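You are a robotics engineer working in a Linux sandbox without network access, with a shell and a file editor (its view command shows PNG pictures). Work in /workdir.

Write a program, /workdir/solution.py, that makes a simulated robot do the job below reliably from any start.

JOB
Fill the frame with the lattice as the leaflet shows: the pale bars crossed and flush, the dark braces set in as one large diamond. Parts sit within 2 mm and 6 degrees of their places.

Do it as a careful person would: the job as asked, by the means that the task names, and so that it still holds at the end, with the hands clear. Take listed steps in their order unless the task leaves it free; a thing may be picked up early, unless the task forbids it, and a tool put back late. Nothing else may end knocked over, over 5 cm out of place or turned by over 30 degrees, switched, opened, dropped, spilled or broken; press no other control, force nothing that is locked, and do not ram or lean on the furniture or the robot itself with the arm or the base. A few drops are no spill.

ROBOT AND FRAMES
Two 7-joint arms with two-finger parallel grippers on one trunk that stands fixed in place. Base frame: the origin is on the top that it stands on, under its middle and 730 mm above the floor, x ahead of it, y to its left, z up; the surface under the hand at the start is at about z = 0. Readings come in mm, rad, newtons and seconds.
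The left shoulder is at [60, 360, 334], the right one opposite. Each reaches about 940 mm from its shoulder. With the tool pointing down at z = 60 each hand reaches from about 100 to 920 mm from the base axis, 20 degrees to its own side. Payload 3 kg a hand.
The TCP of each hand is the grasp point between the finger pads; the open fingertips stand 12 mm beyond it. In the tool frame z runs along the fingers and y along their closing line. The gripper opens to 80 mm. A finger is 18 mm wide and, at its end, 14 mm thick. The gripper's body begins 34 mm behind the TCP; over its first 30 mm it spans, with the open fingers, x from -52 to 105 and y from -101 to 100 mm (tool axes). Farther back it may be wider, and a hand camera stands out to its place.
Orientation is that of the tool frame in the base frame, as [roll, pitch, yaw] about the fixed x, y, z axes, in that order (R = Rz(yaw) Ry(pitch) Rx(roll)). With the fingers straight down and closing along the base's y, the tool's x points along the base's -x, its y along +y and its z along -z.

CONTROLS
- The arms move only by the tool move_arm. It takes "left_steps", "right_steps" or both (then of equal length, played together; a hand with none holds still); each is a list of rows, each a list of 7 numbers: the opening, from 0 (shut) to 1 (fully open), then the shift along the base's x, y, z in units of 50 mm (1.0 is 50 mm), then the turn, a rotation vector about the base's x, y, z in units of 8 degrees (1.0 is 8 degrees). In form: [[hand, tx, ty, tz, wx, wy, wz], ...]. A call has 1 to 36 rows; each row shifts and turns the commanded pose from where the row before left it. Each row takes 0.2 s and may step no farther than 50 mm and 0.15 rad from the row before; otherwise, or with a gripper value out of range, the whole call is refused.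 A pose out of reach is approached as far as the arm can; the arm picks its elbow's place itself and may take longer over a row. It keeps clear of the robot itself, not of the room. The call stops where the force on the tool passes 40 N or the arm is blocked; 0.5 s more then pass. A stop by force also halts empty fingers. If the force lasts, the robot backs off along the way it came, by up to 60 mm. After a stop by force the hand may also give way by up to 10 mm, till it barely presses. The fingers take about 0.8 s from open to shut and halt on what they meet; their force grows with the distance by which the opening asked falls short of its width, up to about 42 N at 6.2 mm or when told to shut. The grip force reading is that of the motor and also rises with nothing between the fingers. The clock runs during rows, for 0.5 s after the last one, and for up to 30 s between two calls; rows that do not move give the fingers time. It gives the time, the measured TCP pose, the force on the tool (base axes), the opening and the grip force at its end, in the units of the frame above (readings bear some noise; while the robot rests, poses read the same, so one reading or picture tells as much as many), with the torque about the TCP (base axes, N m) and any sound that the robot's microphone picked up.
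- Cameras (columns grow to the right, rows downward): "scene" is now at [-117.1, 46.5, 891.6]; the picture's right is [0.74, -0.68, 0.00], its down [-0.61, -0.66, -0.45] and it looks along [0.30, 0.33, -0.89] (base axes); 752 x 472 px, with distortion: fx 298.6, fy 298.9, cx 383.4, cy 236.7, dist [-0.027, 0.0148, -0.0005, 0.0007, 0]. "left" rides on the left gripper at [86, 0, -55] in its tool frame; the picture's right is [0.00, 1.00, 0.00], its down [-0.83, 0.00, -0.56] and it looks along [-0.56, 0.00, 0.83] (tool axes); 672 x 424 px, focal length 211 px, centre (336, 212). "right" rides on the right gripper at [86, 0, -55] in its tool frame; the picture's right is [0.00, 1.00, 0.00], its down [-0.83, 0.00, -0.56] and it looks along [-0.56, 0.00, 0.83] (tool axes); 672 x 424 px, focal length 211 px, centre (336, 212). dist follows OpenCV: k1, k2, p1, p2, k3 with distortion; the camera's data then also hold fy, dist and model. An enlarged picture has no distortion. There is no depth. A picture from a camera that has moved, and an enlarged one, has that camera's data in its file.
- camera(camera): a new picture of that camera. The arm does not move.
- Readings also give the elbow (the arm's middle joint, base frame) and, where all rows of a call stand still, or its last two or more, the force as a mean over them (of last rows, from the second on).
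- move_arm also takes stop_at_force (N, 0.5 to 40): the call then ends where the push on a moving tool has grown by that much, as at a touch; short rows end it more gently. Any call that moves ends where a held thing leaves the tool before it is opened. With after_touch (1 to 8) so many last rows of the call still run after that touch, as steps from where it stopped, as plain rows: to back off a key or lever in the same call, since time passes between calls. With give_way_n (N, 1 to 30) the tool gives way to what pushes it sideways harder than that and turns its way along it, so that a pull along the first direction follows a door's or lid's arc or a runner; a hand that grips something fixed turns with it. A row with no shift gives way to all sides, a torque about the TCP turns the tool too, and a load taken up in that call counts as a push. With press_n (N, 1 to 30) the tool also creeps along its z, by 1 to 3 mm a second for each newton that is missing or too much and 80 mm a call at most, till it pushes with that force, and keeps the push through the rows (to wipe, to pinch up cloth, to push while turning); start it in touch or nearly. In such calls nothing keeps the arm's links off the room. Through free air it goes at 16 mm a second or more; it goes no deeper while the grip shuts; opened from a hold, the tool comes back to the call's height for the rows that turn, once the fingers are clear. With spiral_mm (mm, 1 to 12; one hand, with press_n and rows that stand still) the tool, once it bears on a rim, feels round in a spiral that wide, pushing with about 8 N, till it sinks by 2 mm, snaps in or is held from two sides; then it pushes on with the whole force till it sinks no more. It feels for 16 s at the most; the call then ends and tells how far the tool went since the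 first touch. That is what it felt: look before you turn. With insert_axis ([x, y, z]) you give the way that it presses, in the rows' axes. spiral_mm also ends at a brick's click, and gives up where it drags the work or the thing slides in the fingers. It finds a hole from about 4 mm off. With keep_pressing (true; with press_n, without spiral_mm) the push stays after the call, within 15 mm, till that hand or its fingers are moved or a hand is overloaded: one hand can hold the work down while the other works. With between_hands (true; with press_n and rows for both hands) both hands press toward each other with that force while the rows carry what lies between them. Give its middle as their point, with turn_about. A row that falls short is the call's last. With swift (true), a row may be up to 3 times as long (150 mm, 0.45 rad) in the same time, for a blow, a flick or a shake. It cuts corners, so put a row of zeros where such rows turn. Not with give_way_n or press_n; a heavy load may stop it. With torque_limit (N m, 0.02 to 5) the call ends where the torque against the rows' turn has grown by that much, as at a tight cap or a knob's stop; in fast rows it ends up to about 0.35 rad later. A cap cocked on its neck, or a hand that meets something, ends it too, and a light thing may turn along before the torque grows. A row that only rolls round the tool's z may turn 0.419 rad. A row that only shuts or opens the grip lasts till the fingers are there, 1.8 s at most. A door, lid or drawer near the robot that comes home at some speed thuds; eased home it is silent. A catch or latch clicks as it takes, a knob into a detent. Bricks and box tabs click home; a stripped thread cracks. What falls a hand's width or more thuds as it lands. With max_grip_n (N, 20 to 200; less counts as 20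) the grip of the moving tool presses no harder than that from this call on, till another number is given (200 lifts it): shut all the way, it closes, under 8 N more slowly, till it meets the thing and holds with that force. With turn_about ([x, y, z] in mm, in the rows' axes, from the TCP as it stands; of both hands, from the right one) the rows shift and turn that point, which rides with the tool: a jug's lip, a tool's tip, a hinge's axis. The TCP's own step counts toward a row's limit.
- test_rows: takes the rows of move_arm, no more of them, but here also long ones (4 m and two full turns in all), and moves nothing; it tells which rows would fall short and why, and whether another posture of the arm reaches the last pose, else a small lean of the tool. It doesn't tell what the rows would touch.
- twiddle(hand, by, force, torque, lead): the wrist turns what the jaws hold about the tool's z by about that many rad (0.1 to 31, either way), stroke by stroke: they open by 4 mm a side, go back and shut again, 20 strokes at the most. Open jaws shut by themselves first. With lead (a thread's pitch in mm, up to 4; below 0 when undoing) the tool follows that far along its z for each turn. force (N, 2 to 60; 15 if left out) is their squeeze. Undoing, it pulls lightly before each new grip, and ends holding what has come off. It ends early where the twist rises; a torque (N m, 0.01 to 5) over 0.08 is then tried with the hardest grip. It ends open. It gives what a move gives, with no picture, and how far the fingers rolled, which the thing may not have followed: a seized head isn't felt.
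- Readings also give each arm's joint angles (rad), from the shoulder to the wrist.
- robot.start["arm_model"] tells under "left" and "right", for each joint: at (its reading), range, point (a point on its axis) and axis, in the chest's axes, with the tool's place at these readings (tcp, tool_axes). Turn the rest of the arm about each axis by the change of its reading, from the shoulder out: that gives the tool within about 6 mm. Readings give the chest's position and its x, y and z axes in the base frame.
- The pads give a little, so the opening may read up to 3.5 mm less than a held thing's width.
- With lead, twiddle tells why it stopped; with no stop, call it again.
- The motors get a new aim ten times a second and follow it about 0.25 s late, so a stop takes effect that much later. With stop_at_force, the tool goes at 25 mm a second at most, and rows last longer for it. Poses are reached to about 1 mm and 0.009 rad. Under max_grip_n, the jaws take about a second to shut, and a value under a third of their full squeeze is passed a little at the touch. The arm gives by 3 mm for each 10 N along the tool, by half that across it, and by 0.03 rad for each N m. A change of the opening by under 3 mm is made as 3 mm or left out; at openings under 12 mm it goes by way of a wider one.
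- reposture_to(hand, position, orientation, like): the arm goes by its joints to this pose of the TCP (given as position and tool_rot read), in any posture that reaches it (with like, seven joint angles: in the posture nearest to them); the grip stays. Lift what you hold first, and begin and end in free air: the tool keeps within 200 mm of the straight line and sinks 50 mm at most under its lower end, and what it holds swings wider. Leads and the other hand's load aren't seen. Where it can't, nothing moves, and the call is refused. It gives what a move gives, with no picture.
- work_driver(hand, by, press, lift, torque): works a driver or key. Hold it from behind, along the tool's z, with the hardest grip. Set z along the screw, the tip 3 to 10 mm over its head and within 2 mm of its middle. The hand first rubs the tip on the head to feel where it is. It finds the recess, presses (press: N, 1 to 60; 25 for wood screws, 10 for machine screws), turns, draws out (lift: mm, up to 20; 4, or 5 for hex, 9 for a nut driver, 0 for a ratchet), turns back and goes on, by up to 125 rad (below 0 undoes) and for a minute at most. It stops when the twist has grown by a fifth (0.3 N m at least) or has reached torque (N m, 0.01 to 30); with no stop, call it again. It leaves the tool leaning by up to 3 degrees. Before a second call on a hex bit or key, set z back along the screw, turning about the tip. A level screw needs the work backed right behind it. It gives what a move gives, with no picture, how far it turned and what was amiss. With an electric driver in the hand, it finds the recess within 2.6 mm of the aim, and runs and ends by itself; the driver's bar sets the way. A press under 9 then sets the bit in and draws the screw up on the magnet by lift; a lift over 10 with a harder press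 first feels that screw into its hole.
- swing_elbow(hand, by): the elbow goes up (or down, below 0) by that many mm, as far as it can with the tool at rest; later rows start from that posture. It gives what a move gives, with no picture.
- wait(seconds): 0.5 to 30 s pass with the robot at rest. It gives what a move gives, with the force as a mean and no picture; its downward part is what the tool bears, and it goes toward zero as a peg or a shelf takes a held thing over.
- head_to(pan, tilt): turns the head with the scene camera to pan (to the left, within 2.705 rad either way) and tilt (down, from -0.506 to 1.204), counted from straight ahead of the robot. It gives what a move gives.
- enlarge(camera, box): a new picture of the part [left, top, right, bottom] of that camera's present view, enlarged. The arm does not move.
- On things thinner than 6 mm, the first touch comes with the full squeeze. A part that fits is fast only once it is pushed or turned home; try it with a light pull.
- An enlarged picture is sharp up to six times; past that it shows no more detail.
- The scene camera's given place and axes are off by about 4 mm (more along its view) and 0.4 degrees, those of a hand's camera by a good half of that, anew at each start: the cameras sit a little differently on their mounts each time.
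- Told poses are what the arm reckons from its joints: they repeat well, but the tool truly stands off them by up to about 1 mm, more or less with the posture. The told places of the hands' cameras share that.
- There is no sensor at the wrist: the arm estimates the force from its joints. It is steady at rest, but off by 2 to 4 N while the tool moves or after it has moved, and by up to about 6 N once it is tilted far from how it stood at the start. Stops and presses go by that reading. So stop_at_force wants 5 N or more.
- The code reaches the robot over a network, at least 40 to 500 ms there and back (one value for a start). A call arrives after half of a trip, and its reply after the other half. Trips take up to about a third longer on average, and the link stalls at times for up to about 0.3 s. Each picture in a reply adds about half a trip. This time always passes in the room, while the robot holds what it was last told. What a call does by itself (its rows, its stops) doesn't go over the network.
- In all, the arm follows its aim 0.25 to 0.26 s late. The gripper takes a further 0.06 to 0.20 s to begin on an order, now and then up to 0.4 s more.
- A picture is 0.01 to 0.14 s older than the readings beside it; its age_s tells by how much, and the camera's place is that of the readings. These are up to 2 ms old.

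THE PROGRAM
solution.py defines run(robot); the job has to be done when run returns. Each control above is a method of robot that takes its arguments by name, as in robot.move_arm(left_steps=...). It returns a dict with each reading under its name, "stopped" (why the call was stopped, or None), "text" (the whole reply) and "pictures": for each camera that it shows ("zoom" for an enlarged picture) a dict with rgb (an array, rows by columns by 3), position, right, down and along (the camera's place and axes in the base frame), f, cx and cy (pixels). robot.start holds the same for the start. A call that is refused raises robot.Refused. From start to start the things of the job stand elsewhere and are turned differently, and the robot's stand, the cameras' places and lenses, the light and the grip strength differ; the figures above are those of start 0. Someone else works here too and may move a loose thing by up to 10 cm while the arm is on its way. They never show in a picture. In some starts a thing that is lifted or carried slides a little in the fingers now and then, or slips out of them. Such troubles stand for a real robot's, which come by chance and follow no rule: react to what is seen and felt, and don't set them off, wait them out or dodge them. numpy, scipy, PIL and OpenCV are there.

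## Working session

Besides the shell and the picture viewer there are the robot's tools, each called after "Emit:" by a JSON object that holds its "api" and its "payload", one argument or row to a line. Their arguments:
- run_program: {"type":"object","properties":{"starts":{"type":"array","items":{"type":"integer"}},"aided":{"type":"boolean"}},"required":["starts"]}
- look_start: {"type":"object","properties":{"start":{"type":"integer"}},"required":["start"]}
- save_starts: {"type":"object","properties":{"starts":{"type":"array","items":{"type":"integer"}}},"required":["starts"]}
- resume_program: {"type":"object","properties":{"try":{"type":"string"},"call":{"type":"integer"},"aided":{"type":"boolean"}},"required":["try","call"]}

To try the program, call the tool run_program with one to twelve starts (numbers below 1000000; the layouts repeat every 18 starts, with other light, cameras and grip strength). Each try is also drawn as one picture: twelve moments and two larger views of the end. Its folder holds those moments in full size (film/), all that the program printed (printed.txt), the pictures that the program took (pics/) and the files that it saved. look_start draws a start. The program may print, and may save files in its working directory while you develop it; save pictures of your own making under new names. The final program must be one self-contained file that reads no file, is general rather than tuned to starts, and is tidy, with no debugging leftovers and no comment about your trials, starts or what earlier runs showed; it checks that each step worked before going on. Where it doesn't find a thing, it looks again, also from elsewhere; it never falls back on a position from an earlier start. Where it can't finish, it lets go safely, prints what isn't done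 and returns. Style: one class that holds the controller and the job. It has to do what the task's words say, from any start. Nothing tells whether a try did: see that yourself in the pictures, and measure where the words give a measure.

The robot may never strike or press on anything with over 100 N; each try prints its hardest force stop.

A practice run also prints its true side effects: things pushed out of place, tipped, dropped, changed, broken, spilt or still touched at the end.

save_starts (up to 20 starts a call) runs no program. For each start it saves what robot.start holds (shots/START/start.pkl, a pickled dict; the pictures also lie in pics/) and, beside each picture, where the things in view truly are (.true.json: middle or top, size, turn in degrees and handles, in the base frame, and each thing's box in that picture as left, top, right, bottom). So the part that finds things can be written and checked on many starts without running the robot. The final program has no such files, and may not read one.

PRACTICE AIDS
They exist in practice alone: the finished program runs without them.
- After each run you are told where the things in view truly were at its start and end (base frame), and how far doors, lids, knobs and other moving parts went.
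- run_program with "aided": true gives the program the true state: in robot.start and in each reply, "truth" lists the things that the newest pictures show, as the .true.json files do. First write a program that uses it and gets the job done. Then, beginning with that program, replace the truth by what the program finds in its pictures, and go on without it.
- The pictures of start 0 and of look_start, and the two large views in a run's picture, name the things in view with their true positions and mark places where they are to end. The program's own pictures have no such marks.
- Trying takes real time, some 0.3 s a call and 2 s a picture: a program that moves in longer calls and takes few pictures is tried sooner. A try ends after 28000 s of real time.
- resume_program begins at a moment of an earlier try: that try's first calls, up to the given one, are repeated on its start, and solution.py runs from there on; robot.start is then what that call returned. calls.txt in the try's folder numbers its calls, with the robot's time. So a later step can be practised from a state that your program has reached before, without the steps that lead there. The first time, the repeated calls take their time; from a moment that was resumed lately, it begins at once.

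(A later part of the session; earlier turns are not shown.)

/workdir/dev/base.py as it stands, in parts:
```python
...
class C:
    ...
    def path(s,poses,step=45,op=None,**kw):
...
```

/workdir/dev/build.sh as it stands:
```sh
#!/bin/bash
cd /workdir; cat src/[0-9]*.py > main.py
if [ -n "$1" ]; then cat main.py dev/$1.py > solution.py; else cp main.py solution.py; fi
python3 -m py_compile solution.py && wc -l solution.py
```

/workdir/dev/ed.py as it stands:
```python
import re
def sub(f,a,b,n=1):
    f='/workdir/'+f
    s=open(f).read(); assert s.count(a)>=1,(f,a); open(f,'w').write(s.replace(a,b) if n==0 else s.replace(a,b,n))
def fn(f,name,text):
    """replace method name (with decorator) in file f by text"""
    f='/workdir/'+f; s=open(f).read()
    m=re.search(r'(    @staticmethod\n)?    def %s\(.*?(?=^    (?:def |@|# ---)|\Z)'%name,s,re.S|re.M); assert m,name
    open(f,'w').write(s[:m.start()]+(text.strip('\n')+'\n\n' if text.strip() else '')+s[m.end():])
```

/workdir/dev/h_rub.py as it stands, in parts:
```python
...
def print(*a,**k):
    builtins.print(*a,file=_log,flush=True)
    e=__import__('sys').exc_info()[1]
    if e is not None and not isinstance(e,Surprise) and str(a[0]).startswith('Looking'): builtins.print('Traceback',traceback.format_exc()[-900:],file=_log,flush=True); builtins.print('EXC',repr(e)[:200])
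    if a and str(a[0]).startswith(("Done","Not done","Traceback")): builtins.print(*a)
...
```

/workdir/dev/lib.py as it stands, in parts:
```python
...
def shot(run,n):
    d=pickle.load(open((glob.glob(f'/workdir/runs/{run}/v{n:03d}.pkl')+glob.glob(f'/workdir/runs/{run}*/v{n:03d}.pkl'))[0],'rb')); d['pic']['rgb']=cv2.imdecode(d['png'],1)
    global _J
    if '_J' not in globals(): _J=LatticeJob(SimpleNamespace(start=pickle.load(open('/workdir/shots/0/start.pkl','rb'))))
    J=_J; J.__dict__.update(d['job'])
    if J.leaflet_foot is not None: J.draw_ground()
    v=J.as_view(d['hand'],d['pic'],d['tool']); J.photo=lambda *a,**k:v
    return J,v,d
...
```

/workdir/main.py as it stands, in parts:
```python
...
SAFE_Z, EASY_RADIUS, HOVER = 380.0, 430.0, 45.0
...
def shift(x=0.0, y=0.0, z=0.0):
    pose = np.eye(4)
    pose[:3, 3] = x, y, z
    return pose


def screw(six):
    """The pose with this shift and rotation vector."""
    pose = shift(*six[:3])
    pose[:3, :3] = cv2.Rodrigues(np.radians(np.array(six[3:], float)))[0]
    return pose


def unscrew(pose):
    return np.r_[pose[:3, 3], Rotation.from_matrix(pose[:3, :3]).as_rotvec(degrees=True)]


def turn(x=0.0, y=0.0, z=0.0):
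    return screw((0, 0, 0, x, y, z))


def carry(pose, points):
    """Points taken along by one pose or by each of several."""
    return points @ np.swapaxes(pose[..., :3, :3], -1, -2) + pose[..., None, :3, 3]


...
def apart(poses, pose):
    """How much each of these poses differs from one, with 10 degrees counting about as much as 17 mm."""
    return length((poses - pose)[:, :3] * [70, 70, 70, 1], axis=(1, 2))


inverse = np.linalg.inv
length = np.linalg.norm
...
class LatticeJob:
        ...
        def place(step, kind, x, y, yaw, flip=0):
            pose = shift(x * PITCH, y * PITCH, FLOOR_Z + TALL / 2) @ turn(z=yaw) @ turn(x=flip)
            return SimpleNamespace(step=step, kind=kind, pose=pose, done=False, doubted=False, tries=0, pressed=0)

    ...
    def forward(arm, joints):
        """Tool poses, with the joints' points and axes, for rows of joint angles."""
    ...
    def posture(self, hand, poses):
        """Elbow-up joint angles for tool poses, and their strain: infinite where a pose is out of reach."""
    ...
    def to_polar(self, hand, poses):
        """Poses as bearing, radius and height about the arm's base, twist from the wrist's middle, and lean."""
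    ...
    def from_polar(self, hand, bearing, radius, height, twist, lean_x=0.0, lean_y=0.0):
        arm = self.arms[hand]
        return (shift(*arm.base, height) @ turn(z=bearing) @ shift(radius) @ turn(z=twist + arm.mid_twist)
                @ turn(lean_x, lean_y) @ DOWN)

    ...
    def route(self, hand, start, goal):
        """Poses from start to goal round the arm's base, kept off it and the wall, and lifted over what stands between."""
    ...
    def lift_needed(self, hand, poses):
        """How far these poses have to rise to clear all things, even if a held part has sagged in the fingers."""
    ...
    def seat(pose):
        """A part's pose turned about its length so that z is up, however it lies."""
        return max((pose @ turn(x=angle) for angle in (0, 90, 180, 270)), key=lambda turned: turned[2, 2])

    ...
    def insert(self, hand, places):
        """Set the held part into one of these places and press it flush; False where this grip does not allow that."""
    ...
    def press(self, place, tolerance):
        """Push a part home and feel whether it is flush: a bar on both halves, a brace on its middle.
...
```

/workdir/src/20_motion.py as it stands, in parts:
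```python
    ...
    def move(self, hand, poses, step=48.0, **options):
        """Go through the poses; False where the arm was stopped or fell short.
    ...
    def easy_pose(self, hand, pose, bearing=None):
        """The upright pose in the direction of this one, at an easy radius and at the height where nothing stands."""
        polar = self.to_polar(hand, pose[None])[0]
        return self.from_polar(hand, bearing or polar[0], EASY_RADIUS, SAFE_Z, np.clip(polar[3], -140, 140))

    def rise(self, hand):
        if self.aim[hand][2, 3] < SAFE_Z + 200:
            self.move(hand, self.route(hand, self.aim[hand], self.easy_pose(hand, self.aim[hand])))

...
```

```bash
cd /workdir; grep -E 'stop (left|right) None' runs/0{25,39,42,44}_*/log.txt | awk '{print}' | cut -c1-130 | head -30; cat > /tmp/tb.py <<'E'
import sys; sys.path.insert(0,'/workdir/dev')
from lib import *
def info(hand,P):
    j,s=J.posture(hand,P); t,pts,ax=J.forward(J.arms[hand],j)
    b=J.arms[hand].base
    return np.r_[P[:3,3],J.to_polar(hand,P[None])[0][[0,1,3]]].round(),P[:3,2].round(2),j[0].round(2),s.round(2),'wrist',length(pts[0,5,:2]-b).round(),pts[0,5,2].round(), 'body',length(carry(P,J.body_points)[:,:2]-b,axis=1).min().round()
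class Stop(Exception): pass
def travel(hand,goal,then=(),alone=True):
    print(hand); 
    for P in J.route(hand,J.aim[hand],goal): print('  ',*info(hand,P))
    raise Stop
J,v,d=shot('046_start199',54)
held=J.held['left']; place=[p for p in J.places if p.step==3 and not p.done][0]
print(unscrew(place.pose),unscrew(d['tool']))
tgt=[J.frame@J.seat(place.pose)@turn(z=y)@inverse(held.seat) for y in (0,180)]
tgt=min(tgt,key=lambda P:apart(P[None],d['tool'])[0])
J.aim['left']=shift(z=30)@tgt; J.held['left']=None; J.parked={'left':False,'right':True}; J.travel=travel
try: J.press(place,1.3)
except Stop: pass
E
python3 /tmp/tb.py
```

```text
runs/025_start108/log.txt: 589 #36    stop right None [0.4 1.2 9.2] (-1.30 -5.00 14.10)
runs/025_start108/log.txt: 591 #36    stop right None [0.1 -1.9 -9.0] (1.10 0.10 -0.40)
runs/025_start108/log.txt: 692 #46    stop right None [88.1 371.2 -271.3] (0.40 -0.20 0.70)
runs/025_start109/log.txt: 351 #25    stop right None [4.1 -7.4 0.6] (2.10 1.10 0.70)
runs/025_start109/log.txt: 716 #37    stop right None [0.4 1.9 9.5] (-1.20 -2.20 17.10)
runs/025_start109/log.txt: 718 #37    stop right None [-0.6 -1.9 -9.2] (2.80 2.30 1.70)
runs/025_start110/log.txt: 626 #56    stop right None [9.9 4.0 -6.0] (3.20 2.40 -0.50)
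runs/039_start119/log.txt: 349 #33    stop right None [16.0 140.1 -126.7] (-1.10 -0.80 -2.30)
runs/039_start119/log.txt: 350 #33    stop right None [15.9 140.3 -127.1] (-1.00 -0.80 -2.20)
runs/039_start121/log.txt: 833 #40    stop right None [47.0 181.8 -69.4] (-1.40 -0.30 -1.90)
runs/042_start117/log.txt: 260 #21    stop left None [0.3 -0.4 -38.8] (-0.50 0.40 -1.30)
runs/042_start117/log.txt: 261 #21    stop left None [0.5 -0.2 -37.7] (-0.20 0.90 -1.30)
runs/042_start117/log.txt: 262 #21    stop left None [-120.0 -121.5 -305.9] (0.20 1.00 -0.80)
runs/042_start135/log.txt: 293 #21    stop left None [-49.2 -108.9 -197.2] (-1.00 -2.20 -1.40)
runs/042_start139/log.txt: 372 #24    stop right None [5.2 -7.3 0.2] (-1.30 0.70 -0.40)
runs/042_start139/log.txt:1521 #125    stop left None [9.2 -2.4 -206.4] (0.00 3.00 -0.20)
runs/042_start153/log.txt: 487 #40    stop left None [-51.6 -109.8 -196.9] (-3.10 -1.90 -2.30)
runs/044_start121/log.txt: 824 #39    stop right None [99.1 396.4 -238.3] (0.00 -0.30 -0.20)
runs/044_start121/log.txt:1012 #45    stop left None [13.7 -5.8 -209.5] (1.50 0.70 0.30)
runs/044_start153/log.txt: 367 #30    stop left None [0.6 -0.4 -32.4] (-1.20 1.30 -3.00)
runs/044_start153/log.txt: 368 #30    stop left None [0.7 -0.3 -32.5] (-1.00 1.20 -3.00)
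runs/044_start153/log.txt: 515 #46    stop left None [-42.5 -90.8 -200.7] (-1.10 -0.30 -2.20)
runs/044_start171/log.txt: 256 #21    stop left None [0.3 -0.4 -34.1] (-1.80 1.40 0.00)
runs/044_start171/log.txt: 257 #21    stop left None [0.2 -0.5 -33.3] (-1.60 1.80 0.10)
runs/044_start171/log.txt: 339 #29    stop left None [-0.2 -0.1 -19.9] (-2.00 2.00 -0.80)
runs/044_start171/log.txt: 339 #29    stop left None [-0.1 0.1 -19.8] (-1.90 2.30 -0.50)
runs/044_start175/log.txt:1163 #46    stop left None [17.1 -6.4 -210.5] (0.60 0.30 0.70)
runs/044_start175/log.txt:1171 #46    stop left None [116.0 -20.6 470.2] (0.60 1.10 -0.90)
runs/044_start189/log.txt: 246 #21    stop left None [0.2 0.0 -32.5] (-1.20 0.30 -1.50)
runs/044_start189/log.txt: 247 #21    stop left None [0.5 0.1 -32.4] (-0.70 1.00 -1.50)
[  0.    46.25  22.   180.     0.     0.  ] [ 299.8   396.6    53.8  -177.8     0.26   28.05]
left
   [ 319.  396.   63.    8.  261. -143.] [-0.31 -0.   -0.95] [-0.13  0.02 -0.    2.94 -0.08  0.5  -3.2 ] [0.56] wrist 241.0 287.0 body 223.0
   [ 315.  397.   63.    8.  258. -136.] [-0.26 -0.04 -0.96] [-0.14 -0.   -0.    2.97 -0.01  0.44 -3.15] [0.7] wrist 228.0 286.0 body 219.0
   [ 326.  399.   63.    8.  269. -129.] [-0.22 -0.06 -0.97] [-0.15  0.    0.    2.97  0.07  0.4  -3.1 ] [0.66] wrist 230.0 285.0 body 227.0
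   [ 337.  402.   64.    9.  280. -122.] [-0.17 -0.07 -0.98] [-0.15  0.02  0.    2.96  0.13  0.35 -3.03] [0.63] wrist 231.0 283.0 body 232.0
   [ 348.  404.   64.    9.  291. -115.] [-0.13 -0.07 -0.99] [-0.14  0.03  0.    2.96  0.18  0.3  -2.95] [0.6] wrist 233.0 281.0 body 238.0
   [ 359.  407.   64.    9.  302. -108.] [-0.08 -0.06 -0.99] [-0.13  0.04  0.    2.95  0.21  0.24 -2.85] [0.57] wrist 235.0 279.0 body 245.0
   [ 355.  407.   64.    9.  299. -101.] [-0.04 -0.04 -1.  ] [-0.13  0.04  0.    2.98  0.21  0.17 -2.72] [inf] wrist 223.0 276.0 body 232.0
   [351. 408.  65.   9. 295. -94.] [-0.01 -0.02 -1.  ] [-0.14  0.03  0.    3.02  0.13  0.11 -2.52] [inf] wrist 210.0 273.0 body 214.0
   [347. 408.  65.   9. 291. -87.] [ 0.01  0.02 -1.  ] [-0.23  0.02 -0.    3.04 -0.24  0.06 -2.12] [inf] wrist 201.0 272.0 body 198.0
   [343. 408.  65.  10. 287. -80.] [ 0.03  0.06 -1.  ] [-0.36  0.04  0.    3.02 -0.79  0.06 -1.57] [inf] wrist 211.0 272.0 body 185.0
   [339. 408.  65.  10. 284. -73.] [ 0.03  0.1  -0.99] [-0.4   0.04  0.01  2.99 -1.07  0.09 -1.2 ] [inf] wrist 220.0 274.0 body 175.0
   [336. 409.  66.  10. 280. -66.] [ 0.03  0.14 -0.99] [-0.38  0.03  0.01  2.98 -1.18  0.14 -0.96] [inf] wrist 224.0 278.0 body 169.0
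   [332. 409.  66.  10. 276. -59.] [ 0.01  0.19 -0.98] [-0.35  0.01  0.01  2.98 -1.2   0.19 -0.79] [inf] wrist 224.0 281.0 body 168.0
   [328. 409.  66.  10. 272. -52.] [-0.01  0.23 -0.97] [-0.3  -0.    0.    2.99 -1.16  0.24 -0.66] [inf] wrist 222.0 283.0 body 170.0
   [324. 409.  66.  11. 268. -45.] [-0.05  0.27 -0.96] [-0.26 -0.01  0.    2.99 -1.1   0.31 -0.56] [inf] wrist 222.0 286.0 body 167.0
   [320. 409.  67.  11. 265. -38.] [-0.1   0.29 -0.95] [-0.2  -0.02 -0.    2.99 -1.01  0.37 -0.48] [inf] wrist 223.0 288.0 body 164.0
   [316. 409.  67.  11. 261. -31.] [-0.15  0.32 -0.94] [-0.16 -0.02 -0.01  2.98 -0.91  0.44 -0.42] [inf] wrist 226.0 289.0 body 163.0
   [312. 409.  67.  11. 257. -24.] [-0.21  0.33 -0.92] [-0.12 -0.02 -0.01  2.97 -0.81  0.51 -0.36] [0.7] wrist 230.0 290.0 body 166.0
   [308. 410.  67.  11. 253. -17.] [-0.27  0.33 -0.9 ] [-0.09 -0.01 -0.01  2.95 -0.71  0.57 -0.3 ] [0.61] wrist 237.0 290.0 body 172.0
   [290. 407.  67.  11. 235. -10.] [-0.34  0.32 -0.89] [-0.07 -0.02 -0.01  2.97 -0.62  0.63 -0.24] [0.67] wrist 231.0 290.0 body 165.0
   [286. 407.  68.  12. 231.  -3.] [-0.4   0.29 -0.87] [-0.06 -0.   -0.    2.94 -0.53  0.69 -0.2 ] [0.56] wrist 240.0 290.0 body 174.0
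   [268. 403.  68.  12. 212.   4.] [-0.47  0.26 -0.84] [-0.06 -0.01 -0.    2.96 -0.44  0.73 -0.15] [0.61] wrist 234.0 289.0 body 163.0
   [249. 400.  68.  12. 193.  11.] [-0.53  0.21 -0.82] [-0.06 -0.01 -0.    2.97 -0.35  0.77 -0.11] [0.66] wrist 229.0 288.0 body 143.0
   [245. 400.  68.  12. 189.  18.] [-0.59  0.15 -0.8 ] [-0.08  0.01 -0.    2.94 -0.27  0.82 -0.08] [0.55] wrist 238.0 286.0 body 141.0
   [227. 397.  69.  12. 171.  25.] [-0.63  0.08 -0.77] [-0.1   0.01 -0.    2.96 -0.19  0.85 -0.05] [0.62] wrist 231.0 284.0 body 125.0
   [223. 396.  69.  13. 167.  33.] [-0.67 -0.   -0.74] [-0.14  0.04 -0.    2.94 -0.12  0.9  -0.03] [0.53] wrist 238.0 282.0 body 126.0
   [223. 396.  69.  13. 167.  33.] [-0.67 -0.   -0.74] [-0.14  0.04 -0.    2.94 -0.12  0.9  -0.03] [0.53] wrist 238.0 282.0 body 126.0
```

```bash
cd /workdir; cat > /tmp/e.py <<'E'
import sys; sys.path.insert(0,'/workdir/dev')
from ed import *
fn('src/20_motion.py','route','''    def route(self, hand, start, goal):
        """Poses from start to goal round the arm's base, kept within reach and off the wall, and lifted over all things."""
        first, last = self.to_polar(hand, np.array([start, goal]))
        change = last - first
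        way = length([math.radians(change[0]) * max(first[1], last[1]), change[1], change[2]])
        count = max(2, math.ceil(max(way / 44, length([change[0] + change[3], *change[4:]]) / 7.8)))
        polar = np.linspace(first, last, count + 1)
        for _ in range(10):
            poses = np.array([self.from_polar(hand, *row) for row in polar])
            poses[:, 0, 3] = np.minimum(poses[:, 0, 3], max(start[0, 3], goal[0, 3], EASY_RADIUS))
            poses[:, 2, 3] += ndimage.maximum_filter1d(self.lift_needed(hand, poses), 3, mode="nearest")
            awkward = (np.abs(polar[:, 1] - 500) > 120) & (self.posture(hand, poses)[1] == np.inf)
            if not awkward.any():
                break
            polar[:, 1] += 15 * np.sign(500 - polar[:, 1]) * awkward
        return [*poses, goal]
''')
E
python3 /tmp/e.py; dev/build.sh h_log; cat >> /tmp/tb.py <<'E'
print('---- a')
J,v,d=shot('046_start198',49)
J.held['right']=None; J.gap['right']=0
P=shift(248.6,429.7,0)@screw([0,0,0,-162.2,-67.2,-14.2]); P[2,3]=67
for P0 in (P,):
  for Q in J.route('right',P0,J.easy_pose('right',P0)): print('  ',*info('right',Q))
E
python3 /tmp/tb.py
```

```text
1690 solution.py
[  0.    46.25  22.   180.     0.     0.  ] [ 299.8   396.6    53.8  -177.8     0.26   28.05]
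left
   [ 319.  396.   63.    8.  261. -143.] [-0.31 -0.   -0.95] [-0.13  0.02 -0.    2.94 -0.08  0.5  -3.2 ] [0.56] wrist 241.0 287.0 body 223.0
   [ 315.  397.   63.    8.  258. -136.] [-0.26 -0.04 -0.96] [-0.14 -0.   -0.    2.97 -0.01  0.44 -3.15] [0.7] wrist 228.0 286.0 body 219.0
   [ 326.  399.   63.    8.  269. -129.] [-0.22 -0.06 -0.97] [-0.15  0.    0.    2.97  0.07  0.4  -3.1 ] [0.66] wrist 230.0 285.0 body 227.0
   [ 337.  402.   64.    9.  280. -122.] [-0.17 -0.07 -0.98] [-0.15  0.02  0.    2.96  0.13  0.35 -3.03] [0.63] wrist 231.0 283.0 body 232.0
   [ 348.  404.   64.    9.  291. -115.] [-0.13 -0.07 -0.99] [-0.14  0.03  0.    2.96  0.18  0.3  -2.95] [0.6] wrist 233.0 281.0 body 238.0
   [ 359.  407.   64.    9.  302. -108.] [-0.08 -0.06 -0.99] [-0.13  0.04  0.    2.95  0.21  0.24 -2.85] [0.57] wrist 235.0 279.0 body 245.0
   [ 370.  410.   64.    9.  314. -101.] [-0.04 -0.04 -1.  ] [-0.13  0.06  0.    2.94  0.19  0.19 -2.71] [0.53] wrist 237.0 276.0 body 246.0
   [366. 410.  65.   9. 310. -94.] [-0.01 -0.02 -1.  ] [-0.14  0.05  0.    2.97  0.11  0.13 -2.51] [0.67] wrist 225.0 273.0 body 229.0
   [377. 413.  65.   9. 321. -87.] [ 0.01  0.02 -1.  ] [-0.19  0.07 -0.    2.96 -0.16  0.1  -2.18] [0.59] wrist 231.0 271.0 body 228.0
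   [373. 413.  65.  10. 317. -80.] [ 0.03  0.06 -1.  ] [-0.28  0.08 -0.01  2.95 -0.58  0.08 -1.72] [0.61] wrist 232.0 271.0 body 215.0
   [354. 411.  65.  10. 299. -73.] [ 0.03  0.1  -0.99] [-0.36  0.06  0.    2.96 -0.97  0.1  -1.27] [0.71] wrist 230.0 274.0 body 190.0
   [350. 411.  66.  10. 295. -66.] [ 0.03  0.14 -0.99] [-0.36  0.05  0.01  2.95 -1.1   0.14 -1.02] [0.69] wrist 234.0 277.0 body 184.0
   [346. 411.  66.  10. 291. -59.] [ 0.01  0.19 -0.98] [-0.33  0.04  0.    2.95 -1.14  0.19 -0.83] [0.7] wrist 235.0 280.0 body 183.0
   [343. 412.  66.  10. 287. -52.] [-0.01  0.23 -0.97] [-0.29  0.02  0.    2.95 -1.11  0.25 -0.7 ] [0.7] wrist 234.0 283.0 body 184.0
   [339. 412.  66.  11. 283. -45.] [-0.05  0.27 -0.96] [-0.24  0.01 -0.    2.95 -1.06  0.31 -0.59] [0.69] wrist 234.0 285.0 body 182.0
   [335. 412.  67.  11. 280. -38.] [-0.1   0.29 -0.95] [-0.19  0.01 -0.01  2.95 -0.98  0.38 -0.51] [0.66] wrist 236.0 287.0 body 179.0
   [331. 412.  67.  11. 276. -31.] [-0.15  0.32 -0.94] [-0.15  0.01 -0.01  2.94 -0.89  0.45 -0.44] [0.61] wrist 239.0 289.0 body 178.0
   [312. 409.  67.  11. 257. -24.] [-0.21  0.33 -0.92] [-0.12 -0.02 -0.01  2.97 -0.81  0.51 -0.36] [0.7] wrist 230.0 290.0 body 166.0
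   [308. 410.  67.  11. 253. -17.] [-0.27  0.33 -0.9 ] [-0.09 -0.01 -0.01  2.95 -0.71  0.57 -0.3 ] [0.61] wrist 237.0 290.0 body 172.0
   [290. 407.  67.  11. 235. -10.] [-0.34  0.32 -0.89] [-0.07 -0.02 -0.01  2.97 -0.62  0.63 -0.24] [0.67] wrist 231.0 290.0 body 165.0
   [286. 407.  68.  12. 231.  -3.] [-0.4   0.29 -0.87] [-0.06 -0.   -0.    2.94 -0.53  0.69 -0.2 ] [0.56] wrist 240.0 290.0 body 174.0
   [268. 403.  68.  12. 212.   4.] [-0.47  0.26 -0.84] [-0.06 -0.01 -0.    2.96 -0.44  0.73 -0.15] [0.61] wrist 234.0 289.0 body 163.0
   [249. 400.  68.  12. 193.  11.] [-0.53  0.21 -0.82] [-0.06 -0.01 -0.    2.97 -0.35  0.77 -0.11] [0.66] wrist 229.0 288.0 body 143.0
   [245. 400.  68.  12. 189.  18.] [-0.59  0.15 -0.8 ] [-0.08  0.01 -0.    2.94 -0.27  0.82 -0.08] [0.55] wrist 238.0 286.0 body 141.0
   [227. 397.  69.  12. 171.  25.] [-0.63  0.08 -0.77] [-0.1   0.01 -0.    2.96 -0.19  0.85 -0.05] [0.62] wrist 231.0 284.0 body 125.0
   [223. 396.  69.  13. 167.  33.] [-0.67 -0.   -0.74] [-0.14  0.04 -0.    2.94 -0.12  0.9  -0.03] [0.53] wrist 238.0 282.0 body 126.0
   [223. 396.  69.  13. 167.  33.] [-0.67 -0.   -0.74] [-0.14  0.04 -0.    2.94 -0.12  0.9  -0.03] [0.53] wrist 238.0 282.0 body 126.0
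---- a
   [249. 430.  67.  77. 812. 103.] [ 0.12  0.12 -0.98] [ 1.35  1.16 -0.01  0.95 -0.11  0.89 -2.51] [0.13] wrist 695.0 259.0 body 719.0
   [241. 399. 233.  77. 780. 103.] [ 0.11  0.11 -0.99] [ 1.36  0.77 -0.    1.21 -0.1   1.03 -2.53] [0.02] wrist 665.0 426.0 body 690.0
   [234. 368. 260.  77. 748. 103.] [ 0.1   0.1  -0.99] [ 1.35  0.63 -0.    1.38 -0.09  1.01 -2.53] [0.01] wrist 636.0 454.0 body 660.0
   [226. 337. 286.  77. 716. 103.] [ 0.09  0.09 -0.99] [ 1.35  0.5  -0.    1.52 -0.08  1.02 -2.54] [0.] wrist 606.0 481.0 body 629.0
   [219. 306. 309.  77. 685. 103.] [ 0.08  0.08 -0.99] [ 1.35  0.38 -0.    1.63 -0.07  1.03 -2.54] [0.] wrist 577.0 506.0 body 599.0
   [212. 275. 309.  77. 653. 103.] [ 0.07  0.07 -0.99] [ 1.35  0.29 -0.    1.77 -0.06  1.   -2.55] [0.] wrist 547.0 508.0 body 569.0
   [204. 244. 309.  77. 621. 103.] [ 0.06  0.06 -1.  ] [ 1.35  0.2  -0.    1.89 -0.06  0.98 -2.55] [0.] wrist 518.0 509.0 body 538.0
   [197. 213. 309.  77. 589. 103.] [ 0.05  0.05 -1.  ] [ 1.35  0.11 -0.    2.   -0.05  0.96 -2.56] [0.] wrist 489.0 510.0 body 508.0
   [189. 182. 308.  77. 557. 103.] [ 0.04  0.04 -1.  ] [ 1.35  0.03 -0.    2.11 -0.04  0.95 -2.56] [0.] wrist 459.0 511.0 body 478.0
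   [182. 151. 302.  77. 525. 103.] [ 0.03  0.03 -1.  ] [ 1.34 -0.05 -0.    2.22 -0.03  0.93 -2.57] [0.01] wrist 430.0 505.0 body 448.0
   [175. 120. 328.  77. 494. 103.] [ 0.02  0.02 -1.  ] [ 1.34 -0.17 -0.    2.28 -0.02  1.01 -2.58] [0.01] wrist 401.0 533.0 body 418.0
   [167.  89. 354.  77. 462. 103.] [ 0.01  0.01 -1.  ] [ 1.34 -0.28 -0.    2.32 -0.01  1.09 -2.58] [0.01] wrist 371.0 560.0 body 388.0
   [160.  58. 380.  77. 430. 103.] [ 0.  0. -1.] [ 1.34 -0.39  0.    2.35 -0.    1.18 -2.59] [0.01] wrist 342.0 587.0 body 358.0
   [160.  58. 380.  77. 430. 103.] [ 0.  0. -1.] [ 1.34 -0.39  0.    2.35 -0.    1.18 -2.59] [0.01] wrist 342.0 587.0 body 358.0
```

```bash
cd /workdir; cat > /tmp/e.py <<'E'
import sys; sys.path.insert(0,'/workdir/dev')
from ed import *
fn('src/20_motion.py','rise','''    def rise(self, hand):
        """Take the hand up and to an easy radius, straight if it can't go the usual way."""
        easy = self.easy_pose(hand, self.aim[hand])
        if self.aim[hand][2, 3] < SAFE_Z + 200 and not self.move(hand, self.route(hand, self.aim[hand], easy)):
            self.move(hand, [easy], step=20.0)
''')
E
python3 /tmp/e.py; dev/build.sh h_log
```

```text
1692 solution.py
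```

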